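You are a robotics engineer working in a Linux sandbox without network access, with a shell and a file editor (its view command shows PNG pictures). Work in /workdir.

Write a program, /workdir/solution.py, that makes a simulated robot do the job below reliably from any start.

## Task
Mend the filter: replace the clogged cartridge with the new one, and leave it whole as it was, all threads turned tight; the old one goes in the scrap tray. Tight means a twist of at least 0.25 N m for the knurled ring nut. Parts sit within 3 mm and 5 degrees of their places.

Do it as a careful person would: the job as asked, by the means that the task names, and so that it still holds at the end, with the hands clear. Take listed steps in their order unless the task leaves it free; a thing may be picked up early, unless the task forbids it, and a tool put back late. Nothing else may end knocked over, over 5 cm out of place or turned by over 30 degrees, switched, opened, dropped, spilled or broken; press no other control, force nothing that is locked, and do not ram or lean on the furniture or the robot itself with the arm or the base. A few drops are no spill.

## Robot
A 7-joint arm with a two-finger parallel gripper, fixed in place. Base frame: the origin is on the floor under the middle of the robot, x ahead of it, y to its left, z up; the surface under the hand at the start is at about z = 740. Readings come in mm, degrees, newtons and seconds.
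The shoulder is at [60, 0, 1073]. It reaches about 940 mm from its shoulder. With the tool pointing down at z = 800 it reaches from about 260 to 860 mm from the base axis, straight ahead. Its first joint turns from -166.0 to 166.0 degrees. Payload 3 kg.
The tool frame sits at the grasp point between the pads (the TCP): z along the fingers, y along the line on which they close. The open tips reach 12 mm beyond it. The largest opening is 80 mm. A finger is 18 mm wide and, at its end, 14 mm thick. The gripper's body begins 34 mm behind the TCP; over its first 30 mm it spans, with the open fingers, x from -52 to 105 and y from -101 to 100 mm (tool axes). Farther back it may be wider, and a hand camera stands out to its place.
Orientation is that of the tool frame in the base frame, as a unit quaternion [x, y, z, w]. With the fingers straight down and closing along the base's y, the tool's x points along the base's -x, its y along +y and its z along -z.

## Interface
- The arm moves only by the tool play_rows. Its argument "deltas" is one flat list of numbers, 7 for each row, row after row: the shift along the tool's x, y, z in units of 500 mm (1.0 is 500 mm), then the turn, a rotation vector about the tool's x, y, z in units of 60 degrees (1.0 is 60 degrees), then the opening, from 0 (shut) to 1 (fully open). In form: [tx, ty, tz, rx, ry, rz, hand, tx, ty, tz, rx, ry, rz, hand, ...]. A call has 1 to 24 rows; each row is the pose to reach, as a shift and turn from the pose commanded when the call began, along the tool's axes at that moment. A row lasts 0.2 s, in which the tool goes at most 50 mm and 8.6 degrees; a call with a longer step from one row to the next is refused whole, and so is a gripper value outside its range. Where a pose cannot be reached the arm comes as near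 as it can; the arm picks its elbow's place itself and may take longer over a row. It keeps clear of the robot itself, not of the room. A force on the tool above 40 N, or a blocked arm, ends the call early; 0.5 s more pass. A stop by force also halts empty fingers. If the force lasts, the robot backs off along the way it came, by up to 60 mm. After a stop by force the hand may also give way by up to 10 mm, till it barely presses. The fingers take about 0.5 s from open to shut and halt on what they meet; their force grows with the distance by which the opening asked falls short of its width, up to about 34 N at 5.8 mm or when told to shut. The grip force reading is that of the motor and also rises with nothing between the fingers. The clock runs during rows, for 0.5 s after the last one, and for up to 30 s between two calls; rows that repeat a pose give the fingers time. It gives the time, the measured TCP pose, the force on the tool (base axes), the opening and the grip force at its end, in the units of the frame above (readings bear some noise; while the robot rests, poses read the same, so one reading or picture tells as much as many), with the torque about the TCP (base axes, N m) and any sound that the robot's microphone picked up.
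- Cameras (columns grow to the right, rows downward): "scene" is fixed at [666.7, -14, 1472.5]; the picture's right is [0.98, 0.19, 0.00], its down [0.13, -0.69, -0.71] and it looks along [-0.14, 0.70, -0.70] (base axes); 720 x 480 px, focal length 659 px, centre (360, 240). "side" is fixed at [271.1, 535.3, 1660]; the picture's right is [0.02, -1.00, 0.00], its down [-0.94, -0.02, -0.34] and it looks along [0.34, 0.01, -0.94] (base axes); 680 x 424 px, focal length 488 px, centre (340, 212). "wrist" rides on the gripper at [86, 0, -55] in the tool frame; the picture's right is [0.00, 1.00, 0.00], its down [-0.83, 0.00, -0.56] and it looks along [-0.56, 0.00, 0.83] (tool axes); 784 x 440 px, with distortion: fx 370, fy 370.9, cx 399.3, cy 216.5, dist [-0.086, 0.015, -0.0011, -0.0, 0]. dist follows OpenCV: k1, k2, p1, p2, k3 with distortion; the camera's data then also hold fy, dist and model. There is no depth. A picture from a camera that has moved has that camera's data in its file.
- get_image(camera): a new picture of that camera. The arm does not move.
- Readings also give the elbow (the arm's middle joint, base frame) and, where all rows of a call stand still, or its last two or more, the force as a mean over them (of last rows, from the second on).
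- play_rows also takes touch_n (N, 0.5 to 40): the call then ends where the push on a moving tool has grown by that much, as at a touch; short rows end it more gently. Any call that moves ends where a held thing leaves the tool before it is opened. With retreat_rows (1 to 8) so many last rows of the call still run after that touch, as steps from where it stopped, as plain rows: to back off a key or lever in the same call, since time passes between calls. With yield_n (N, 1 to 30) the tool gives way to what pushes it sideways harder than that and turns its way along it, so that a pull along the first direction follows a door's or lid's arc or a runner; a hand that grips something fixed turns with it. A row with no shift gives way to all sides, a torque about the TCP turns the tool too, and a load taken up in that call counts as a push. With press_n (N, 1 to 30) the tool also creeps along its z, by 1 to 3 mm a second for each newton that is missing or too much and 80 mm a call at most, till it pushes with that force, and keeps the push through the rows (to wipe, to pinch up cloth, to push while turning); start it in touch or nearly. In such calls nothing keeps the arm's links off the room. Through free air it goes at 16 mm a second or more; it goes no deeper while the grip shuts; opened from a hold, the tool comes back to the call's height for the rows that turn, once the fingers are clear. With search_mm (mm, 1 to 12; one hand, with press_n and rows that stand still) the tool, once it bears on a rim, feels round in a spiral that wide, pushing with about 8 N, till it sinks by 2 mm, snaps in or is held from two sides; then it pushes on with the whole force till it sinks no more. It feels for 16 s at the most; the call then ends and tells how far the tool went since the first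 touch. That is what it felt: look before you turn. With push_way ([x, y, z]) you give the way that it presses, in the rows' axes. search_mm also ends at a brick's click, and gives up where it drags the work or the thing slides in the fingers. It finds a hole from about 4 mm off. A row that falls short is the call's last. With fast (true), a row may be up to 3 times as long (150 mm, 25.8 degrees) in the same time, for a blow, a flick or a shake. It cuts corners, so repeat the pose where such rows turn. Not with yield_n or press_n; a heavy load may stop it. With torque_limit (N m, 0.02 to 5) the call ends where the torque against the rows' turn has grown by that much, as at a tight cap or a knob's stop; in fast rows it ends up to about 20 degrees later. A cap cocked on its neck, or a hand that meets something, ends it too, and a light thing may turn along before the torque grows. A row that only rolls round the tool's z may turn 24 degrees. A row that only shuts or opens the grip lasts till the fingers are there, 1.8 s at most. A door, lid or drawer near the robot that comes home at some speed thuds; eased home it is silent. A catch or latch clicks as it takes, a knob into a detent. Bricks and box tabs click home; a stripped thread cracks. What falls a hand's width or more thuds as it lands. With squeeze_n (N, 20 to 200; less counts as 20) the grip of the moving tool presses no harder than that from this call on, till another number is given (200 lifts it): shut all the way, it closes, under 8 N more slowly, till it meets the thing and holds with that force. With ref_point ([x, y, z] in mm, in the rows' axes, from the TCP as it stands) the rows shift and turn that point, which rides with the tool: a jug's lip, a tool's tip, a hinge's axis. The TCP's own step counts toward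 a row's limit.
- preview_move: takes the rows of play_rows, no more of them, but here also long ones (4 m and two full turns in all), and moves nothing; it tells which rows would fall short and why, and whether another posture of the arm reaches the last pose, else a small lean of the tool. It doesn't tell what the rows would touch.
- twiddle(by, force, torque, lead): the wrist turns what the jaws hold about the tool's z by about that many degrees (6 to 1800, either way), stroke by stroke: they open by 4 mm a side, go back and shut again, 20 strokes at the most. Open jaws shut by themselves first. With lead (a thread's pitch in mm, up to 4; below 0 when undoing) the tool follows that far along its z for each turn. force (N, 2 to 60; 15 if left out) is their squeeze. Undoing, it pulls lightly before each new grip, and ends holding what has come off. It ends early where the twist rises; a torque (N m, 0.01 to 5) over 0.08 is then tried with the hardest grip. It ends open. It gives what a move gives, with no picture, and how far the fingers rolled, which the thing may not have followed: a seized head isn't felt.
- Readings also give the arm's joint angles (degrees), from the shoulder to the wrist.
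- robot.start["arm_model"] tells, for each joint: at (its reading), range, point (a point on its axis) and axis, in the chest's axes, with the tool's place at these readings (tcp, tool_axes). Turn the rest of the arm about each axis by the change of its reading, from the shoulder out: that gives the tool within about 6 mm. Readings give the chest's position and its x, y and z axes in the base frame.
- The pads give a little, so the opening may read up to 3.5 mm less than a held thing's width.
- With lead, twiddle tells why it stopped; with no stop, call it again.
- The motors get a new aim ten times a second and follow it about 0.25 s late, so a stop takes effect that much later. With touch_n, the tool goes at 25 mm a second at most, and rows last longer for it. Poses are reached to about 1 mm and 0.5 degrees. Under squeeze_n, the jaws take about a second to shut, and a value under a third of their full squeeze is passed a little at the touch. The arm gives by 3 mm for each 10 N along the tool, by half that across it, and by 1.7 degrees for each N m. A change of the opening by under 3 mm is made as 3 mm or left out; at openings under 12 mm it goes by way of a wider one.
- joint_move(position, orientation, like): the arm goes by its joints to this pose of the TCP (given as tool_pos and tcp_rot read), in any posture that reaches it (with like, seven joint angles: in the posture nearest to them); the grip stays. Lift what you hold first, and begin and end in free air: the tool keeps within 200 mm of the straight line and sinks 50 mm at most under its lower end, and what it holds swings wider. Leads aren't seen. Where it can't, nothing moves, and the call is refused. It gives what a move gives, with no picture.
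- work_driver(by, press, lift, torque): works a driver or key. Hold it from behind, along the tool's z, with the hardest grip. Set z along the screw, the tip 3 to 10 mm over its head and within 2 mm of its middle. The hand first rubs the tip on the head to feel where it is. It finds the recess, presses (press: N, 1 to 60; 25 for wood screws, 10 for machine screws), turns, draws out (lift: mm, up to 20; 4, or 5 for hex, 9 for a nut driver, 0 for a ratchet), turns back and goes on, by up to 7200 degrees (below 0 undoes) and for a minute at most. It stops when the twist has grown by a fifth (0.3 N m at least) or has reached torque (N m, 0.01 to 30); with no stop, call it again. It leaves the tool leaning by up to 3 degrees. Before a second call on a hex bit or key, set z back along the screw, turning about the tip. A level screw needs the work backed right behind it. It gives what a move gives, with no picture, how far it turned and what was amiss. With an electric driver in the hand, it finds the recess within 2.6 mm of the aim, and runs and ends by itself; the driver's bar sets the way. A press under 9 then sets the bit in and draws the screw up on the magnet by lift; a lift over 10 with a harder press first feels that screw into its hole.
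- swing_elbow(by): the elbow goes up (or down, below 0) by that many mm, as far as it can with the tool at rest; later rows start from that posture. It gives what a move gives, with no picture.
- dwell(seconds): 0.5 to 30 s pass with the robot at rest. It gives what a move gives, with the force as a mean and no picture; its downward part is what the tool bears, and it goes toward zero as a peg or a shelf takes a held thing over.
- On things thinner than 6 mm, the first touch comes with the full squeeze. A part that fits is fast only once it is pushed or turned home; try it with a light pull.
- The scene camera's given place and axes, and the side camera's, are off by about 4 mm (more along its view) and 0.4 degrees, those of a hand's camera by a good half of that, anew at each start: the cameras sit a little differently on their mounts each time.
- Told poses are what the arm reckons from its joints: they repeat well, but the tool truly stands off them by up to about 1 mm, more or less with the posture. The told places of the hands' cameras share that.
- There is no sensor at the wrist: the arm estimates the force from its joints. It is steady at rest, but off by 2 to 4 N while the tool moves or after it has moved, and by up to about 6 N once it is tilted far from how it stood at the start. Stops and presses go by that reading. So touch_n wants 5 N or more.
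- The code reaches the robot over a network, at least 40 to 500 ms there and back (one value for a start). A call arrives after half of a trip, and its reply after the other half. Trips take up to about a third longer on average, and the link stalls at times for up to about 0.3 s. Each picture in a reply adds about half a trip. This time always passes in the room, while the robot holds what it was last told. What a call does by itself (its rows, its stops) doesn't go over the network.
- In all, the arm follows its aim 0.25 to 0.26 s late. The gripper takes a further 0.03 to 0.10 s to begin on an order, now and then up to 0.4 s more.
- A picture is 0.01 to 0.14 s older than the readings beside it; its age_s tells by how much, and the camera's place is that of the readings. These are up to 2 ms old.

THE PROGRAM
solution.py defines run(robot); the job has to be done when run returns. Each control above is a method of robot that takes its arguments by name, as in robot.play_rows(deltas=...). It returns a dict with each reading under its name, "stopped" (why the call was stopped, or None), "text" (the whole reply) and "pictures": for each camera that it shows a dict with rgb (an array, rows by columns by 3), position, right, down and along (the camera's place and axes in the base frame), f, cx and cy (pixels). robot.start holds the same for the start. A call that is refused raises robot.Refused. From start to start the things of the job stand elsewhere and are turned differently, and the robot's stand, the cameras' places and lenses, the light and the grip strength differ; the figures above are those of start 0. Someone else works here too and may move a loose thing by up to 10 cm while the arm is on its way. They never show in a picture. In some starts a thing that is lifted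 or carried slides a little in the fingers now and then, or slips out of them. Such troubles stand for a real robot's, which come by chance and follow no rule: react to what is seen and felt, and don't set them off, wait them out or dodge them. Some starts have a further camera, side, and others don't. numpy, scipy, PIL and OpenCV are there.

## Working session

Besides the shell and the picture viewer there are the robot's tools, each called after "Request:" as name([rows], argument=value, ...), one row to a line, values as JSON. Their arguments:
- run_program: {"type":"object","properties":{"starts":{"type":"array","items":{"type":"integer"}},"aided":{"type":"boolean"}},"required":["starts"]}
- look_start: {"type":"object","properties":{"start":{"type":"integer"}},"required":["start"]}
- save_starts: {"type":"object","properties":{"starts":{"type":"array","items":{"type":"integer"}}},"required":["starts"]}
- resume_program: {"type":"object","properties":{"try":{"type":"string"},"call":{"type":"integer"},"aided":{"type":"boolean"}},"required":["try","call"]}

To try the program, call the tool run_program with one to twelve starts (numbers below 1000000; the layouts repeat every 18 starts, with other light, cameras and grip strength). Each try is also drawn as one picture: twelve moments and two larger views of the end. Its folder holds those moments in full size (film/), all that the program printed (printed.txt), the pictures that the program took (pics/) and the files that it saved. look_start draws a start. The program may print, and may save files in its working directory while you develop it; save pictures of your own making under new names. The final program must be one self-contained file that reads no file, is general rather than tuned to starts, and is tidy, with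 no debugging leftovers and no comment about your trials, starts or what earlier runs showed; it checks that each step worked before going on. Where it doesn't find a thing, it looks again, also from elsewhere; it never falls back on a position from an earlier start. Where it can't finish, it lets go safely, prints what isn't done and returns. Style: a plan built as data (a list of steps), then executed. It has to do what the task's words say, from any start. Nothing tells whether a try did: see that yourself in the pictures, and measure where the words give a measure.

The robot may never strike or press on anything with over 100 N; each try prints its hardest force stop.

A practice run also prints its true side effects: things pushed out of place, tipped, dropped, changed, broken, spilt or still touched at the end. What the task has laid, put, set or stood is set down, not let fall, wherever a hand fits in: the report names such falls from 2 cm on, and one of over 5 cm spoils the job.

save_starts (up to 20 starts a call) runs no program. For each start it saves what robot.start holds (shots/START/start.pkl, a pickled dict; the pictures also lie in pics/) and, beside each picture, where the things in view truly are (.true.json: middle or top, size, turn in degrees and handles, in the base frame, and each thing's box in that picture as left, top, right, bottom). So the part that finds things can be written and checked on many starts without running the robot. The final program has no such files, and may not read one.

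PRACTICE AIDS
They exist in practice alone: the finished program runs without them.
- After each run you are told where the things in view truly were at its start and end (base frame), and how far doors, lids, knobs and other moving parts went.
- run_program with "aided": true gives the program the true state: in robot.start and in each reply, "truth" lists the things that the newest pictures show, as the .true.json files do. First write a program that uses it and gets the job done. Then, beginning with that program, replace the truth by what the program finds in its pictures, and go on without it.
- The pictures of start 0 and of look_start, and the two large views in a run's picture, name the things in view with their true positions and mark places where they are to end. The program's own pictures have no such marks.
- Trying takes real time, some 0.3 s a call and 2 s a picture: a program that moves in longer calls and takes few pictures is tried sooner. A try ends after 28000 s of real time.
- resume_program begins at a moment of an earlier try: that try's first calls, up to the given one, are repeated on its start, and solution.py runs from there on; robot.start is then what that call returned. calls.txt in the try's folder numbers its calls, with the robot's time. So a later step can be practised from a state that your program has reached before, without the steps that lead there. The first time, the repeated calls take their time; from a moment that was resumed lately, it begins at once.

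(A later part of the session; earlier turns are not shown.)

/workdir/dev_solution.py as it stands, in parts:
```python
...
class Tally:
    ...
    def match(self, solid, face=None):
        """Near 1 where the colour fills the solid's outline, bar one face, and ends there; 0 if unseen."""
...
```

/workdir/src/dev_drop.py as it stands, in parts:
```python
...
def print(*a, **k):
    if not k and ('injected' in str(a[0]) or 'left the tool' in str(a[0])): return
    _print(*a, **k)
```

```bash
cd /workdir && for s in 201 202; do echo "=== $s"; grep -E "^# (step|trouble|DROP|take|aside|put|hole|finder|still|lowered|SEARCHED|top|no way)" runs/026_start$s/log.txt | cut -c1-200 | awk '/fit the new/{f=1} f' | head -50; done
```

```text
=== 201
# step fit the new cartridge
# finder new 2 | 0.08 [597.6 384.6 818.7] 0 | 1.46 [683.4 276.  768.7] 0 | 0.61 [682.4 272.2 756.2] 78
# finder leaning 1.55 [682.6 276.  770.6] [-0.05 -0.01  1.  ]
# finder dome 4 | -0.12 [590.1 388.1 828.2] 0 | 0.78 [499.5 295.3 778.2] 0 | 0.41 [499.5 306.3 766.7] 96
# still 0.67
# finder new 1 | 0.07 [594.1 379.2 818.7] 0 | 0.74 [681.8 276.2 768.7] 0 | 0.41 [681.9 276.  756.2] 119
# DROP new row 9 of 14 [627. 343. 876. 204.   0.]
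# trouble injected slip
# step fit the new cartridge
# finder new 2 | 0.11 [595.7 382.3 818.7] 0 | 0.94 [712.3 318.3 768.7] 0 | 1.53 [704.8 326.3 756.2] 127
# finder leaning 1.60 [704.8 326.7 756.2] [ 0.65 -0.75 -0.1 ]
# finder new 2 | 0.01 [595.2 383.3 818.7] 0 | 0.38 [715.  324.7 768.7] 0 | 1.53 [706.5 326.7 756.2] 126
# finder leaning 1.58 [706.5 327.4 754.7] [-0.63  0.76  0.16]
# finder dome 4 | -0.17 [588.2 386.6 828.2] 0 | 0.61 [499.4 295.6 778.2] 0 | 0.75 [715.2 328.1 766.7] 25
# hole [0.58364168 0.81438718]
# take new [706.5 326.7 763.2 216.    0. ] -4.0 55.0
# still -0.0
# finder new 1 | 0.00 [588.2 384.4 818.7] 0 | 0.00 [715.  322.7 768.7] 0 | 0.00 [702.5 326.7 756.2] 167
# trouble the new cartridge is no longer where it was
# step fit the new cartridge
# finder new 2 | 0.01 [592.9 381.4 818.7] 0 | 0.02 [533.1 291.9 768.7] 0 | 0.03 [529.1 291.4 756.2] 32
# finder leaning 0.12 [522.  294.4 754.7] [ 0.61 -0.61  0.52]
# finder new 3 | 0.10 [596.7 382.3 818.7] 0 | 0.12 [488.5 285.  768.7] 0 | 0.41 [502.2 273.4 756.2] 19
# finder new 2 | 0.07 [597.4 377.9 818.7] 0 | 0.33 [488.2 279.9 768.7] 0 | 0.35 [501.7 275.9 756.2] 33
# finder leaning 0.37 [498.7 276.7 752.1] [0.96 0.24 0.16]
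# finder new 2 | 0.08 [594.9 380.7 818.7] 0 | 0.16 [493.2 273.4 768.7] 0 | 0.34 [501.7 276.4 756.2] 33
# finder leaning 0.37 [498.7 277.2 751.3] [0.96 0.2  0.17]
# finder new 2 | 0.07 [596.1 382.7 818.7] 0 | 0.13 [503.7 273.9 768.7] 0 | 0.33 [498.6 276.5 756.2] 21
# finder leaning 0.37 [498.6 277.2 750.6] [-0.97 -0.19 -0.16]
# finder new 3 | -0.16 [597.2 382.4 818.7] 0 | -0.02 [602.3 427.7 774.7] 0 | -1.00 [616.3 364.4 762.2] 0
# finder new 3 | -0.17 [593.2 382.3 818.7] 0 | 0.01 [629.3 373.5 774.7] 0 | 0.07 [485.7 305.3 756.2] 34
# finder new 3 | -0.18 [596.8 382.3 818.7] 0 | -0.20 [633.5 405.  774.7] 0 | -0.19 [631.  417.  756.2] 121
# trouble the new cartridge is nowhere to be seen
# step fit the new cartridge
# finder new 2 | 0.05 [600.3 386.2 818.7] 0 | 0.16 [492.2 273.4 768.7] 0 | 0.35 [501.2 276.4 756.2] 33
# finder leaning 0.34 [501.2 276.4 753.2] [0.9  0.4  0.19]
# finder new 2 | 0.06 [595.7 384.2 818.7] 0 | 0.32 [488.7 279.4 768.7] 0 | 0.33 [501.2 276.4 756.2] 33
# finder leaning 0.34 [501.5 276.4 755.4] [-0.84 -0.54  0.  ]
# finder new 2 | 0.07 [594.9 380.6 818.7] 0 | 0.13 [503.7 273.8 768.7] 0 | 0.32 [501.2 276.4 756.2] 33
# finder leaning 0.37 [501.2 277.9 750.6] [0.96 0.02 0.28]
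# finder new 3 | 0.11 [596.2 382.3 818.7] 0 | 0.12 [488.4 285.1 768.7] 0 | 0.42 [502.5 273.4 756.2] 19
# finder new 2 | 0.08 [597.7 377.9 818.7] 0 | 0.31 [488.5 279.9 768.7] 0 | 0.34 [502.  275.9 756.2] 33
# finder leaning 0.34 [501.3 277.4 754.7] [0.93 0.16 0.33]
# finder new 2 | 0.05 [596.7 383.4 818.7] 0 | 0.14 [503.8 273.7 768.7] 0 | 0.33 [491.1 278.  756.2] 119
# finder leaning 0.44 [493.4 281.  745.3] [-0.93  0.36  0.  ]
# finder new 2 | 0.10 [594.4 384.6 818.7] 0 | 0.35 [489.  279.9 768.7] 0 | 0.34 [483.2 281.9 756.2] 84
# finder leaning 0.43 [487.1 279.9 774. ] [-0.25  0.23  0.94]
# finder new 3 | -0.17 [596.2 382.4 818.7] 0 | -0.02 [602.  429.6 774.7] 0 | -1.00 [617.4 364.3 762.2] 0
# finder new 3 | -0.17 [593.4 382.6 818.7] 0 | 0.01 [629.4 373.6 774.7] 0 | 0.07 [486.1 305.3 756.2] 36
# finder new 3 | -0.19 [597.2 382.3 818.7] 0 | -0.22 [617.7 404.9 774.7] 0 | -0.20 [641.7 409.4 756.2] 158
=== 202
# step fit the new cartridge
# finder new 2 | 0.05 [643.  -49.2 817.8] 0 | 1.43 [ 654.7 -174.7  767.8] 0 | 0.58 [ 659.3 -173.8  755.3] 2
# finder leaning 1.49 [ 653.9 -174.   773.4] [-0.07  0.    1.  ]
# finder dome 4 | -0.25 [639.9 -49.8 827.3] 0 | 0.71 [512.9 -58.4 777.3] 0 | 0.41 [522.1 -64.1 765.8] -46
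# still 0.58
# finder new 1 | 0.10 [642.1 -50.1 817.8] 0 | 0.75 [ 653.3 -172.4  767.8] 0 | 0.36 [ 653.8 -177.4  755.3] 91
# DROP new row 9 of 13 [645. -87. 885. 164.   0.]
# trouble injected slip
# step fit the new cartridge
# finder new 2 | 0.16 [642.3 -46.3 817.8] 0 | 0.46 [ 663.1 -114.1  773.8] 0 | 0.59 [ 661.1 -113.6  761.3] 88
# finder leaning 0.64 [ 661.1 -108.   774.8] [ 0.07 -0.34  0.94]
# finder new 2 | 0.15 [646.  -44.9 817.8] 0 | 0.11 [665.  -85.1 773.8] 0 | -1.00 [653.  -81.1 761.3] 0
# finder leaning 0.15 [647.5 -44.9 814. ] [0.01 0.07 1.  ]
# finder new 3 | 0.04 [636.5 -49.3 817.8] 0 | 0.53 [ 664.1 -104.   773.8] 0 | 0.52 [ 666.9 -109.1  761.3] 57
# finder new 2 | 0.14 [646.8 -45.8 817.8] 0 | 0.05 [ 664.6 -104.   773.8] 0 | 0.37 [ 660.1 -100.5  761.3] 89
# finder leaning 0.83 [645.5 -93.4 791.3] [0.5  0.03 0.87]
# finder dome 4 | -0.35 [641.4 -47.7 827.3] 0 | 0.62 [512.8 -58.6 777.3] 0 | 0.27 [509.  -52.5 765.8] 111
# hole [1.37299865 1.39478445]
# take new [651.7 -92.9 809.1 184.    0. ] -4.0 30.0
# still 0.3
# finder new 1 | 0.08 [643.8 -50.7 817.8] 0 | 0.52 [661.4 -99.  773.8] 0 | 0.39 [660.9 -94.  761.3] 93
# trouble the fingers met something above the new cartridge
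# step fit the new cartridge
# finder new 2 | 0.13 [643.3 -47.6 817.8] 0 | 0.30 [ 661.9 -108.4  773.8] 0 | 0.57 [ 659.4 -107.9  761.3] 64
# finder leaning 0.84 [641.4 -95.9 791.3] [ 0.6  -0.17  0.78]
# finder dome 4 | -0.32 [634.5 -45.1 827.3] 0 | 0.68 [511.3 -55.3 777.3] 0 | 0.39 [511.8 -35.8 765.8] 42
# hole [1.23626264 1.38945043]
# take new [649.  -98.1 804.  319.   25. ] 1.5 30.0
# still -0.76
# finder new 1 | -0.00 [642.8 -49.4 817.8] 0 | -0.02 [640.6 -56.9 817.8] 0 | -1.00 [641.9 -94.5 761.3] 0
# trouble the new cartridge is no longer where it was
# step fit the new cartridge
# finder new 2 | 0.09 [640.  -49.9 817.8] 0 | 0.32 [ 662.5 -108.   773.8] 0 | 0.59 [ 660.  -107.   761.3] 66
# finder leaning 0.73 [ 660.  -100.6  761.7] [0.   0.9  0.44]
# finder dome 4 | -0.33 [634.9 -48.3 827.3] 0 | 0.72 [510.8 -55.3 777.3] 0 | 0.42 [513.1 -38.8 765.8] 43
# hole [0.0947794  0.24081796]
# trouble the hand cannot get at the new cartridge
# step fit the new cartridge
# finder new 2 | 0.13 [646.1 -49.1 817.8] 0 | 0.11 [ 667.  -100.6  773.8] 0 | 0.43 [ 660.  -101.6  761.3] 90
# finder leaning 0.85 [646.5 -95.3 791.3] [ 0.48 -0.06  0.87]
# finder dome 4 | -0.30 [639.6 -47.3 827.3] 0 | 0.63 [512.1 -58.6 777.3] 0 | 0.31 [513.5 -37.5 765.8] 45
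# hole [1.19852732 1.21117048]
# take new [652.5 -96.  809.2 328.   25. ] 1.5 30.0
# still -1.16
# finder new 1 | -0.02 [642.4 -49.3 817.8] 0 | -1.00 [641.1 -90.5 773.8] 0 | -1.00 [641.1 -90.5 761.3] 0
# trouble the new cartridge is no longer where it was
# step fit the new cartridge
# finder new 2 | 0.13 [642.5 -47.1 817.8] 0 | 0.29 [ 662.6 -107.9  773.8] 0 | 0.53 [ 661.6 -104.9  761.3] 95
# finder leaning 0.72 [ 660.1 -100.8  762. ] [0.02 0.88 0.47]
# finder dome 4 | -0.31 [633.5 -49.7 827.3] 0 | 0.68 [510.5 -55.5 777.3] 0 | 0.38 [511.6 -38.3 765.8] 39
```

```bash
cd /workdir && ls runs/026_start201 | head -20; ls runs/026_start201/film; cat pk.py; cat lg.sh
```

```text
calls.txt
film
film.png
log.txt
p001_look_wrist.pkl
p002_look_scene.pkl
p003_look_side.pkl
p004_look_wrist.pkl
p005_look_scene.pkl
p006_look_side.pkl
p007_look_wrist.pkl
p008_look_scene.pkl
p009_look_side.pkl
p010_look_scene.pkl
p011_look_side.pkl
p012_look_wrist.pkl
p013_look_wrist.pkl
p014_look_wrist.pkl
p015_look_scene.pkl
p016_look_side.pkl
00_0s.png
01_63s.png
02_148s.png
03_234s.png
04_449s.png
05_569s.png
06_671s.png
07_802s.png
08_881s.png
09_945s.png
10_1012s.png
11_1028s.png
import sys,pickle,cv2,numpy as np,glob
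# pk.py out cols scale pattern[:crop] ...
out,cols,sc=sys.argv[1],int(sys.argv[2]),float(sys.argv[3])
ims=[]
for a in sys.argv[4:]:
    f,*c=a.split(':')
    for g in sorted(glob.glob(f)):
        im=pickle.load(open(g,'rb'))['pic']['rgb'][:,:,::-1].copy()
        if c:
            x0,y0,x1,y1=map(int,c[0].split(',')); im=im[y0:y1,x0:x1]
        im=cv2.resize(im,None,fx=sc,fy=sc,interpolation=cv2.INTER_CUBIC if sc>1 else cv2.INTER_AREA)
        cv2.putText(im,g.split('/')[-2][4:]+' '+g.split('/')[-1][:-4],(3,12),0,.42,(255,0,255),1)
        ims.append(im)
H=max(i.shape[0] for i in ims);W=max(i.shape[1] for i in ims)
rows=-(-len(ims)//cols)
g=np.zeros((rows*H,cols*W,3),np.uint8)
for k,i in enumerate(ims): g[k//cols*H:k//cols*H+i.shape[0],k%cols*W:k%cols*W+i.shape[1]]=i
cv2.imwrite(out,g)
#!/bin/bash
# lg.sh run from to keys
awk -v a=$2 -v b=$3 '{ if ($1!="#") t=$1+0; if (t>=a && t<=b) print }' runs/$1/log.txt | grep -v "^# picture" | python3 -c "
import sys,re
keys='$4'
for l in sys.stdin:
    l=re.sub(r' ([NODRT])\[[^\]]*\]/-?\d+/\d+',lambda m:m[0] if m[1] in keys else '',l.rstrip())
    l=re.sub(r' T \[[^\]]*\]','',l) if 'q' not in keys else l
    l=re.sub(r' q \[[^\]]*\]','',l) if 'j' not in keys else l
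    l=re.sub(r\"'stops so far[^']*'\",'',l).replace('[]','').replace(' play','')
    l=l.replace(', ',',').replace('stopped in row','stop').replace(': the force on the tool changed by as much as was asked; the commanded pose now lies on the row\'s line,as far along as the tool got',' touch')
    if 'f' not in keys and re.match('# (tray|leaflet|finder)',l): continue
    print(l[:260])
"
```

```bash
cd /workdir && grep -n "DROP new" runs/026_start201/log.txt; awk '/DROP new/{f=1} f' runs/026_start201/log.txt | grep -E "^#" | head -60 | cut -c1-180; grep -E "^# leaflet" runs/026_start201/log.txt | tail -5
```

```text
422:# DROP new row 9 of 14 [627. 343. 876. 204.   0.]
# DROP new row 9 of 14 [627. 343. 876. 204.   0.]
# trouble injected slip
# step fit the new cartridge
# picture 47 look wrist
# picture 48 look wrist
# finder new 2 | 0.11 [595.7 382.3 818.7] 0 | 0.94 [712.3 318.3 768.7] 0 | 1.53 [704.8 326.3 756.2] 127
# finder leaning 1.60 [704.8 326.7 756.2] [ 0.65 -0.75 -0.1 ]
# picture 49 look wrist
# picture 50 look wrist
# finder new 2 | 0.01 [595.2 383.3 818.7] 0 | 0.38 [715.  324.7 768.7] 0 | 1.53 [706.5 326.7 756.2] 126
# finder leaning 1.58 [706.5 327.4 754.7] [-0.63  0.76  0.16]
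# picture 51 look scene
# picture 52 look side
# trayfit 1.02 1.02
# tray 1.02 [429.  492.  741.2]
# leaflet 0.84 [645.4 570.8 741.2]
# finder dome 4 | -0.17 [588.2 386.6 828.2] 0 | 0.61 [499.4 295.6 778.2] 0 | 0.75 [715.2 328.1 766.7] 25
# picture 53 look wrist
# hole [0.58364168 0.81438718]
# take new [706.5 326.7 763.2 216.    0. ] -4.0 55.0
# picture 54 look wrist
# still -0.0
# finder new 1 | 0.00 [588.2 384.4 818.7] 0 | 0.00 [715.  322.7 768.7] 0 | 0.00 [702.5 326.7 756.2] 167
# trouble the new cartridge is no longer where it was
# step fit the new cartridge
# picture 55 look wrist
# picture 56 look wrist
# finder new 2 | 0.01 [592.9 381.4 818.7] 0 | 0.02 [533.1 291.9 768.7] 0 | 0.03 [529.1 291.4 756.2] 32
# finder leaning 0.12 [522.  294.4 754.7] [ 0.61 -0.61  0.52]
# picture 57 look wrist
# picture 58 look scene
# picture 59 look side
# finder new 3 | 0.10 [596.7 382.3 818.7] 0 | 0.12 [488.5 285.  768.7] 0 | 0.41 [502.2 273.4 756.2] 19
# picture 60 look wrist
# picture 61 look wrist
# finder new 2 | 0.07 [597.4 377.9 818.7] 0 | 0.33 [488.2 279.9 768.7] 0 | 0.35 [501.7 275.9 756.2] 33
# finder leaning 0.37 [498.7 276.7 752.1] [0.96 0.24 0.16]
# picture 62 look wrist
# picture 63 look wrist
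# finder new 2 | 0.08 [594.9 380.7 818.7] 0 | 0.16 [493.2 273.4 768.7] 0 | 0.34 [501.7 276.4 756.2] 33
# finder leaning 0.37 [498.7 277.2 751.3] [0.96 0.2  0.17]
# picture 64 look wrist
# picture 65 look wrist
# finder new 2 | 0.07 [596.1 382.7 818.7] 0 | 0.13 [503.7 273.9 768.7] 0 | 0.33 [498.6 276.5 756.2] 21
# finder leaning 0.37 [498.6 277.2 750.6] [-0.97 -0.19 -0.16]
# picture 66 look wrist
# picture 67 look scene
# picture 68 look side
# finder new 3 | -0.16 [597.2 382.4 818.7] 0 | -0.02 [602.3 427.7 774.7] 0 | -1.00 [616.3 364.4 762.2] 0
# picture 69 look wrist
# picture 70 look scene
# picture 71 look side
# finder new 3 | -0.17 [593.2 382.3 818.7] 0 | 0.01 [629.3 373.5 774.7] 0 | 0.07 [485.7 305.3 756.2] 34
# picture 72 look wrist
# picture 73 look scene
# picture 74 look side
# finder new 3 | -0.18 [596.8 382.3 818.7] 0 | -0.20 [633.5 405.  774.7] 0 | -0.19 [631.  417.  756.2] 121
# trouble the new cartridge is nowhere to be seen
# step fit the new cartridge
# picture 75 look wrist
# leaflet 1.12 [641.9 568.2 741.2]
# leaflet 1.0 [651.2 565.2 741.2]
# leaflet 1.18 [641.7 569.5 741.2]
# leaflet 0.73 [647.6 573.5 741.2]
# leaflet 0.84 [645.4 570.8 741.2]
```

```bash
cd /workdir && for s in 200 203 204 206 207 208 209 210 211; do echo "=== $s"; grep -n -B3 -A6 "DROP dome" runs/026_start$s/log.txt | grep -vE "picture" | python3 -c "
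import sys,re
for l in sys.stdin:
    m=re.match(r'\d+[-:](\S+) (\w+) (\[[^\]]*\])',l)
    if m: print('  ',m[1],m[3],re.findall(r' w (\S+)',l),re.findall(r'[DR]\[[^\]]*\]/-?\d+/\d+',l))
    else: print(l.rstrip()[:120])
" | awk '/DROP/{print; c=3; next} c>0 && /\[/ {last=$0; c--; if(c==0) print last}'; grep -oE "[DR]\[[^]]*\]/-?[0-9]+/[0-9]+" runs/026_start$s/log.txt | tail -2; done
```

```text
=== 200
265:# DROP dome row 3 of 8 [ 640. -150.  897.  165.    0.]
   456.6 [640.0, -150.3, 865.8, 130.5, 0.0] ['80.1'] ['D[640, -150, 827]/-89/0', 'R[640, -150, 804]/89/0']
599:# DROP dome row 7 of 15 [ 569. -150.  909.  162.   -0.]
   828.8 [509.8, -149.6, 1050.8, 161.5, 0.0] ['0.0'] ['D[529, -151, 777]/-104/0', 'R[530, -151, 749]/76/0']
D[641, -150, 827]/-108/0
R[640, -150, 804]/68/0
=== 203
279:# DROP dome row 2 of 8 [594. 452. 887. 220.   0.]
   503.8 [594.9, 452.1, 865.5, 185.2, 0.0] ['79.9'] ['D[591, 451, 830]/-45/7', 'R[594, 453, 804]/173/0']
502:# DROP dome row 14 of 17 [575. 454. 936. 231.  -0.]
   771.0 [503.9, 358.6, 1050.4, 218.9, 0.0] ['79.5'] ['D[411, 498, 777]/-122/0', 'R[485, 456, 749]/6/180']
D[411, 498, 777]/-122/0
R[485, 456, 749]/6/180
=== 204
279:# DROP dome row 6 of 8 [ 523. -594.  926.  128.    0.]
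   475.1 [430.2, -503.2, 825.7, 126.4, 0.0] ['39.9'] ['D[433, -507, 789]/-130/1', 'R[433, -508, 755]/46/1']
456:# DROP dome row 12 of 14 [ 523. -594.  935.  126.   -0.]
   667.0 [429.8, -502.5, 1050.4, 126.4, 0.0] ['0.0'] ['D[313, -1087, 763]/-22/94', 'R[436, -527, 749]/53/180']
D[313, -1087, 763]/-22/94
R[436, -527, 749]/53/180
=== 206
267:# DROP dome row 4 of 8 [ 640. -200.  907.  161.    0.]
   512.8 [640.0, -199.8, 865.5, 126.0, 0.0] ['79.9'] ['D[641, -201, 827]/-78/0', 'R[640, -200, 804]/127/0']
452:# DROP dome row 14 of 15 [ 640. -200.  926.  156.    0.]
   761.3 [509.6, -199.7, 1050.6, 156.1, 0.0] ['79.4'] ['D[639, -203, 830]/-97/7', 'R[640, -200, 804]/120/0']
D[640, -200, 827]/-98/0
R[640, -200, 804]/120/0
=== 207
281:# DROP dome row 9 of 16 [530. 478. 862. 226.  -0.]
   477.2 [503.5, 430.0, 1050.3, 224.1, 0.0] ['0.0'] ['D[526, 480, 777]/-42/0', 'R[527, 479, 749]/137/0']
546:# DROP dome row 3 of 4 [528. 480. 845. 181.   0.]
   747.6 [503.5, 430.0, 1050.3, 224.1, 0.0] ['0.0'] ['D[525, 475, 777]/-43/0', 'R[525, 474, 749]/137/0']
D[595, 524, 827]/-45/0
R[594, 523, 804]/137/0
=== 208
264:# DROP dome row 7 of 8 [590. 249. 935. 205.   0.]
   446.8 [589.6, 249.5, 864.9, 250.2, 0.0] ['80.1'] ['D[590, 251, 827]/-87/0', 'R[590, 250, 804]/91/0']
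D[590, 250, 827]/-75/0
R[590, 250, 804]/125/0
=== 209
267:# DROP dome row 4 of 8 [665. 382. 906. 212.   0.]
   447.9 [664.4, 381.5, 865.2, 177.3, 0.0] ['79.9'] ['D[665, 382, 827]/-47/0', 'R[665, 382, 804]/173/0']
524:# DROP dome row 15 of 17 [665. 382. 935. 219.  -0.]
   721.4 [572.2, 289.8, 1049.6, 209.5, 0.0] ['79.9'] ['D[1022, 164, 763]/18/94', 'R[563, 360, 749]/20/180']
D[1022, 164, 763]/18/94
R[563, 360, 749]/20/180
=== 210
268:# DROP dome row 7 of 8 [558. 488. 935. 224.   0.]
   501.6 [559.0, 487.6, 864.7, 189.3, 0.0] ['80.0'] ['D[559, 489, 827]/-40/0', 'R[559, 488, 804]/173/0']
534:# DROP dome row 13 of 15 [559. 488. 935. 224.  -0.]
   845.0 [465.3, 397.0, 1049.9, 224.4, 0.0] ['79.4'] ['D[470, 414, 774]/-44/120', 'R[479, 423, 749]/87/180']
D[470, 414, 774]/-44/120
R[479, 423, 749]/87/180
=== 211
285:# DROP dome row 12 of 16 [523. 311. 835. 214.  -0.]
   490.7 [501.8, 289.7, 1050.2, 213.3, 0.0] ['79.6'] ['D[529, 318, 777]/-45/0', 'R[529, 318, 749]/173/0']
584:# DROP dome row 12 of 13 [595. 381. 925. 184.   0.]
   830.0 [501.3, 290.1, 1050.0, 213.3, 0.0] ['80.0'] ['D[594, 381, 827]/-43/0', 'R[594, 382, 804]/168/0']
D[595, 382, 827]/-43/0
R[594, 382, 804]/168/0
```

```bash
cd /workdir && grep -l "left the tool\|slipped" runs/*/printed.txt runs/*/log.txt 2>/dev/null | head -40; grep -h "left the tool\|slipped" runs/0{11,15,16,19,21,25}*/printed.txt | cut -c1-200
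```

```text
runs/011_start2/printed.txt
runs/016_start10/printed.txt
runs/017_start39/printed.txt
runs/018_start15/printed.txt
runs/019_start108/printed.txt
runs/019_start111/printed.txt
runs/021_start1002/printed.txt
runs/025_start1001/printed.txt
runs/025_start1009/printed.txt
runs/011_start2/log.txt
runs/011_start6/log.txt
runs/016_start10/log.txt
runs/017_start39/log.txt
runs/018_start15/log.txt
runs/019_start108/log.txt
runs/019_start111/log.txt
runs/025_start1001/log.txt
runs/025_start1009/log.txt
runs/026_start207/log.txt
runs/026_start211/log.txt
travel stopped stopped in row 7: the held thing left the tool; the commanded pose is now the measured one
Trouble while trying to put the dome and its nut back: stopped in row 7: the held thing left the tool; the commanded pose is now the measured one
Trouble while trying to fit the new cartridge: stopped in row 2: the held thing left the tool; the commanded pose is now the measured one
Trouble while trying to put the dome and its nut back: stopped in row 3: the held thing left the tool; the commanded pose is now the measured one
Trouble while trying to fit the new cartridge: stopped in row 6: the held thing left the tool; the commanded pose is now the measured one
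Trouble while trying to fit the new cartridge: stopped in row 8: the held thing left the tool; the commanded pose is now the measured one
Trouble while trying to make room for the hand beside the filter: the new cartridge slipped out of the fingers
```

```bash
cd /workdir && for r in 011_start2 011_start6 016_start10 017_start39 018_start15 019_start108 019_start111 025_start1001 025_start1009; do echo "=== $r"; grep -n -B4 -A1 -E "left the tool|slipped" runs/$r/log.txt | grep -v picture | head -7 | python3 -c "
import sys,re
for l in sys.stdin:
    m=re.match(r'\d+[-:](\S+) (\w+) (\[[^\]]*\]) d (\[[^\]]*\])',l)
    if m: print('  ',m[1],m[3],m[4],re.findall(r' w (\S+) g (\S+)',l),re.findall(r'[NDR]\[[^\]]*\]/-?\d+/\d+',l), re.findall(r'stopped in row \d+: .{20}',l))
    else: print(l.rstrip()[:120])
"; done; cat slides.py
```

```text
=== 011_start2
176-# width 40.5
   344.4 [509.0, -150.0, 818.0, 161.5, 0.0] [-0.1, 0.2, -0.5] [('40.5', '44.8')] ['N[640, -150, 817]/154/0', 'D[509, -150, 802]/-94/0', 'R[509, -150, 768]/137/0'] []
   347.1 [640.4, -150.0, 918.4, 165.5, 0.0] [-79.9, 0.5, -77.4] [('0.0', '34.5')] ['N[640, -150, 817]/154/0', 'D[540, -147, 777]/-97/0', 'R[539, -148, 749]/137/0'] ['stopped in row 7: the held thing left ']
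181:# travel stopped stopped in row 7: the held thing left the tool; the commanded pose is now the measured one
=== 011_start6
   293.4 [523.0, -594.0, 829.5, 127.9, 0.0] [0.1, 0.1, -0.2] [('53.4', '0.1')] ['N[564, -715, 767]/64/0', 'D[431, -503, 777]/-135/0', 'R[431, -502, 749]/47/0'] []
   295.3 [523.0, -594.0, 829.5, 127.9, 0.0] [0.0, 0.5, 0.4] [('29.6', '26.2')] ['N[564, -715, 767]/64/0', 'D[431, -503, 777]/-135/0', 'R[431, -502, 749]/47/0'] []
119-# width 29.6
   297.5 [523.0, -594.0, 864.5, 127.9, 0.0] [0.0, 0.0, 0.1] [('0.0', '20.0')] ['N[564, -715, 767]/64/0', 'D[431, -503, 777]/-135/0', 'R[431, -502, 749]/47/0'] ['stopped in row 4: the held thing left ']
=== 016_start10
   491.8 [462.2, 249.8, 793.2, 211.8, 0.0] [0.4, -0.6, 0.3] [('65.9', '0.1')] ['N[591, 250, 817]/116/0', 'D[461, 249, 777]/-92/0', 'R[460, 249, 749]/154/0'] []
   493.6 [462.2, 249.8, 793.2, 211.8, 0.0] [0.0, -0.3, 0.3] [('41.9', '22.1')] ['N[591, 250, 817]/116/0', 'D[461, 249, 777]/-92/0', 'R[460, 249, 749]/154/0'] []
   494.9 [462.2, 249.8, 808.2, 211.8, 0.0] [-0.6, -0.7, 0.0] [('41.9', '22.2')] ['N[591, 250, 817]/116/0', 'D[461, 249, 792]/-92/0', 'R[460, 249, 758]/154/0'] []
   496.1 [462.2, 249.8, 835.2, 211.8, 0.0] [-0.4, -0.1, 0.5] [('41.9', '22.7')] ['N[591, 250, 817]/116/0', 'D[461, 249, 819]/-92/0', 'R[460, 249, 786]/154/0'] []
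   498.0 [591.0, 250.0, 925.2, 211.8, 0.0] [-77.5, -1.0, -40.8] [('0.0', '17.3')] ['N[591, 250, 817]/116/0', 'D[507, 251, 777]/-89/0', 'R[508, 250, 749]/154/0'] ['stopped in row 7: the held thing left ']
305:# trouble stopped in row 7: the held thing left the tool; the commanded pose is now the measured one
   501.1 [513.5, 249.0, 884.4, 211.7, -0.2] [-0.2, 0.2, -0.1] [('0.0', '17.4')] ['N[591, 250, 817]/116/0', 'D[507, 251, 777]/-89/0', 'R[508, 250, 749]/154/0'] []
=== 017_start39
   378.1 [594.0, 381.8, 830.5, 215.6, 0.0] [-0.0, -0.1, 0.2] [('54.1', '0.0')] ['N[682, 276, 767]/169/0', 'D[504, 289, 777]/-47/0', 'R[504, 288, 749]/174/0'] []
   379.9 [594.0, 381.8, 830.5, 215.6, 0.0] [-0.0, -0.1, 0.3] [('29.4', '24.7')] ['N[682, 276, 767]/169/0', 'D[504, 289, 777]/-47/0', 'R[504, 288, 749]/174/0'] []
   381.0 [594.0, 381.8, 845.5, 215.6, 0.0] [0.4, -0.1, -0.1] [('29.4', '24.9')] ['N[682, 276, 767]/169/0', 'D[504, 289, 777]/-47/0', 'R[504, 288, 749]/174/0'] []
   382.4 [594.0, 381.8, 885.5, 215.6, 0.0] [0.1, -0.5, -0.5] [('29.4', '24.6')] ['N[682, 276, 767]/169/0', 'D[504, 289, 777]/-47/0', 'R[504, 288, 749]/174/0'] []
   384.1 [427.9, 487.9, 834.8, 218.0, 0.0] [109.0, -69.5, 27.6] [('0.0', '18.0')] ['N[682, 276, 767]/169/0', 'D[504, 289, 777]/-47/0', 'R[504, 288, 749]/174/0'] ['stopped in row 6: the held thing left ']
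230:# trouble stopped in row 6: the held thing left the tool; the commanded pose is now the measured one
   386.9 [536.9, 418.4, 865.5, 216.1, 0.0] [-0.2, 0.1, -0.2] [('0.0', '17.8')] ['N[682, 276, 767]/169/0', 'D[504, 289, 777]/-47/0', 'R[504, 288, 749]/174/0'] []
=== 018_start15
   379.9 [593.7, 523.4, 888.2, 224.4, 0.0] [0.7, -0.4, 0.0] [('65.6', '0.0')] ['N[688, 402, 767]/-92/0', 'D[594, 523, 827]/-45/0', 'R[594, 523, 804]/-170/0'] []
   382.4 [593.7, 523.4, 843.2, 224.4, 0.0] [0.1, -0.3, 0.9] [('65.6', '0.0')] ['N[688, 402, 767]/-92/0', 'D[594, 523, 827]/-45/0', 'R[594, 523, 804]/-170/0'] []
   384.3 [593.7, 523.4, 843.2, 224.4, 0.0] [-0.2, -0.5, 0.1] [('41.9', '43.8')] ['N[688, 402, 767]/-92/0', 'D[594, 523, 827]/-45/0', 'R[594, 523, 804]/-170/0'] []
   385.6 [593.7, 523.4, 858.2, 224.4, 0.0] [-0.0, -0.3, 0.1] [('41.9', '44.1')] ['N[688, 402, 767]/-92/0', 'D[594, 523, 842]/-45/0', 'R[594, 523, 808]/-170/0'] []
   387.1 [593.7, 523.4, 916.0, 224.4, 0.0] [-0.0, -0.7, -23.1] [('0.0', '34.1')] ['N[688, 402, 767]/-92/0', 'D[594, 523, 827]/-46/0', 'R[594, 523, 804]/-170/0'] ['stopped in row 4: the held thing left ']
   388.4 [593.7, 522.7, 892.9, 224.3, 0.0] [0.2, 0.0, 0.1] [('56.0', '0.1')] ['N[688, 402, 767]/-92/0', 'D[594, 523, 827]/-46/0', 'R[594, 523, 804]/-170/0'] []
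--
=== 019_start108
   463.7 [626.8, 342.6, 780.4, 301.1, 0.0] [0.3, 0.3, 0.0] [('53.6', '0.0')] ['N[627, 343, 767]/63/0', 'D[503, 432, 777]/-46/0', 'R[502, 432, 749]/161/0'] []
   466.9 [626.8, 342.6, 780.4, 211.1, 0.0] [-0.5, 0.5, 0.0] [('53.6', '0.1')] ['N[627, 343, 767]/63/0', 'D[503, 432, 777]/-46/0', 'R[502, 432, 749]/161/0'] []
   468.9 [626.8, 342.6, 780.4, 211.1, 0.0] [0.6, 0.4, 0.0] [('29.6', '42.2')] ['N[628, 343, 768]/64/1', 'D[503, 432, 777]/-46/0', 'R[502, 432, 749]/161/0'] []
   470.1 [626.8, 342.6, 795.4, 211.1, 0.0] [-0.1, 0.2, 0.1] [('29.6', '42.0')] ['N[627, 343, 783]/64/1', 'D[503, 432, 777]/-46/0', 'R[502, 432, 749]/161/0'] []
   471.4 [626.8, 342.6, 815.4, 211.1, 0.0] [-0.2, 0.1, -0.1] [('0.0', '32.8')] ['N[632, 381, 757]/-16/93', 'D[503, 432, 777]/-46/0', 'R[502, 432, 749]/161/0'] ['stopped in row 2: the held thing left ']
298:# trouble stopped in row 2: the held thing left the tool; the commanded pose is now the measured one
   474.6 [626.6, 342.7, 865.4, 211.0, -0.3] [-0.1, -0.2, -0.6] [('0.0', '32.9')] ['N[644, 410, 755]/173/90', 'D[503, 432, 777]/-46/0', 'R[502, 432, 749]/161/0'] []
=== 019_start111
   523.0 [502.0, 291.2, 793.7, 303.4, 0.0] [-0.2, -0.7, 0.2] [('65.2', '0.1')] ['N[594, 382, 817]/170/0', 'D[502, 290, 777]/-46/0', 'R[502, 289, 749]/-173/0'] []
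   526.3 [502.0, 291.2, 793.7, 213.4, 0.0] [0.3, -0.8, 0.6] [('65.2', '0.0')] ['N[594, 382, 817]/170/0', 'D[502, 290, 777]/-46/0', 'R[502, 289, 749]/-173/0'] []
   528.1 [502.0, 291.2, 793.7, 213.4, 0.0] [0.6, -0.5, 0.7] [('41.1', '40.3')] ['N[594, 382, 817]/170/0', 'D[502, 290, 777]/-46/0', 'R[502, 289, 749]/-173/0'] []
   529.4 [502.0, 291.2, 808.7, 213.4, 0.0] [-0.2, -0.9, -0.5] [('41.1', '40.1')] ['N[594, 382, 817]/170/0', 'D[502, 289, 791]/-46/0', 'R[501, 289, 757]/-173/0'] []
   530.6 [502.0, 291.2, 835.7, 213.4, 0.0] [-0.4, -0.8, 0.0] [('0.0', '29.1')] ['N[594, 382, 817]/170/0', 'D[503, 290, 777]/-42/0', 'R[503, 289, 749]/-171/0'] ['stopped in row 3: the held thing left ']
320:# trouble stopped in row 3: the held thing left the tool; the commanded pose is now the measured one
   533.9 [501.6, 290.4, 865.7, 213.4, -0.0] [-0.2, -0.2, 0.5] [('0.0', '29.8')] ['N[594, 382, 817]/170/0', 'D[503, 290, 777]/-42/0', 'R[503, 289, 749]/-171/0'] []
=== 025_start1001
   618.7 [602.3, 273.1, 780.7, 206.7, 0.0] [0.4, -0.0, 0.5] [('53.6', '0.1')] ['N[602, 274, 767]/145/0', 'D[503, 361, 777]/-38/0', 'R[502, 361, 749]/-179/0'] []
   620.6 [602.3, 273.1, 780.7, 206.7, 0.0] [0.2, -0.1, -0.1] [('30.0', '40.3')] ['N[603, 274, 768]/146/0', 'D[503, 361, 777]/-38/0', 'R[502, 361, 749]/-179/0'] []
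   622.1 [602.3, 273.1, 795.7, 206.7, 0.0] [0.3, 0.3, -0.2] [('28.9', '35.8')] ['N[603, 274, 771]/148/0', 'D[503, 361, 777]/-38/0', 'R[502, 361, 749]/-179/0'] []
   623.2 [602.3, 273.1, 815.7, 206.7, 0.0] [0.2, -0.3, -0.3] [('28.9', '35.8')] ['N[603, 274, 791]/148/0', 'D[503, 361, 777]/-38/0', 'R[502, 361, 749]/-179/0'] []
   625.9 [664.9, 381.2, 865.7, 206.7, -0.2] [-27.7, -47.7, 10.2] [('0.0', '31.2')] ['N[618, 280, 757]/170/93', 'D[503, 361, 777]/-38/0', 'R[502, 361, 749]/-179/0'] ['stopped in row 8: the held thing left ']
365:# trouble stopped in row 8: the held thing left the tool; the commanded pose is now the measured one
   631.2 [572.7, 289.8, 1050.7, 209.5, 0.0] [0.0, -0.9, 0.0] [('0.0', '31.3')] ['N[618, 281, 755]/171/90', 'D[503, 361, 777]/-38/0', 'R[502, 361, 749]/-179/0'] []
=== 025_start1009
   70.4 [539.8, -56.6, 795.9, 173.3, 0.0] [-0.3, 0.3, 0.0] [('30.1', '32.8')] ['N[539, -56, 782]/127/0', 'D[640, -50, 827]/-90/0', 'R[640, -50, 793]/-90/0'] []
   71.4 [539.8, -56.6, 815.9, 173.3, 0.0] [-0.4, -0.0, -0.1] [('30.1', '32.7')] ['N[539, -56, 802]/127/0', 'D[640, -50, 827]/-90/0', 'R[640, -50, 793]/-90/0'] []
79-# aside [ 5.106e+02 -5.050e+01  7.809e+02  1.736e+02 -2.000e-01]
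   73.1 [510.6, -50.5, 812.9, 173.6, -0.2] [-0.3, -0.1, 0.3] [('19.9', '0.1')] ['N[505, -49, 769]/129/5', 'D[640, -50, 827]/-90/0', 'R[640, -50, 793]/-90/0'] []
   73.5 [510.6, -50.5, 768.9, 173.6, -0.2] [-0.3, -0.1, 44.3] [('0.0', '26.2')] ['N[505, -52, 767]/129/0', 'D[640, -50, 827]/-90/0', 'R[640, -50, 793]/-90/0'] ['stopped in row 1: the held thing left ']
82:# trouble the new cartridge slipped out of the fingers
   76.8 [510.3, -50.6, 865.9, 173.3, -0.2] [-0.3, -0.3, -0.3] [('0.0', '25.3')] ['N[505, -52, 767]/129/0', 'D[640, -50, 827]/-90/0', 'R[640, -50, 793]/-90/0'] []
import sys,re,glob,numpy as np,ast
# reports how held things sit relative to the tool, and moves of loose things
for f in sorted(sum([glob.glob(a+'/log.txt') for a in sys.argv[1:]],[])):
    out=[];prev={};last=None
    for l in open(f):
        if l.startswith('#'):
            if l.startswith('# put'): out.append(l[2:].strip()[:18])
            continue
        m=re.match(r'(\S+) \w+ (\[.*?\]) d (\[.*?\]).* w (\S+) g (\S+)',l)
        p=np.array(ast.literal_eval(m[2]))[:3]+ast.literal_eval(m[3]); w=float(m[4]); g=float(m[5])
        th={k:(np.array(ast.literal_eval(v)),int(t)) for k,v,t in re.findall(r' ([NODRT])(\[[^\]]*\])/-?\d+/(\d+)',l)}
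        held=None
        if g>10 and 20<w<50:
            c=[k for k in th if k in ('D' if w>36 else 'NO')]
            if c:
                held=min(c,key=lambda k:np.linalg.norm(th[k][0]-p)); rel=th[held][0]-p
                cur=(held,np.hypot(*rel[:2]),rel[2],th[held][1])
                if last and last[0]==held and (abs(cur[2]-last[2])>1.6 or abs(cur[3]-last[3])>1 or abs(cur[1]-last[1])>1.6): out.append('t%s SLIDE %s xy%.0f z%.0f->%.0f tilt%d'%(m[1],held,cur[1],last[2],cur[2],cur[3]))
                last=cur
        else: last=None
        for k in th:
            if k in prev and g<5 and np.linalg.norm(th[k][0]-prev[k])>6: out.append('t%s MOVED %s %s->%s'%(m[1],k,prev[k],th[k][0]))
            prev[k]=th[k][0]
    print(f.split('/')[1],'; '.join(o for o in out if not re.match(r'put \w+ dz -?0\.',o)))
```

```bash
cd /workdir && awk '/DROP new/{f=1} f' runs/026_start202/log.txt | grep -E "picture|N\[" | head -24 | sed -E 's/.*(N\[[^]]*\][^ ]*).*/\1/' | uniq | tr '\n' ' '; python3 pk.py v/a.png 2 1 'runs/026_start202/p04[6-9]*wrist.pkl'
```

```text
N[644, -97, 801]/-79/0 # picture 36 look wrist N[644, -97, 801]/-79/0 # picture 37 look wrist N[644, -97, 801]/-79/0 # picture 38 look wrist N[644, -97, 801]/-79/0 # picture 39 look wrist N[644, -97, 801]/-79/0 # picture 40 look wrist # picture 41 look scene # picture 42 look side N[644, -97, 801]/-79/0 # picture 43 look wrist N[644, -97, 801]/-79/0 # picture 44 look wrist # picture 45 look scene # picture 46 look side N[644, -97, 801]/-79/0 # picture 47 look wrist N[644, -97, 801]/-79/0 
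```

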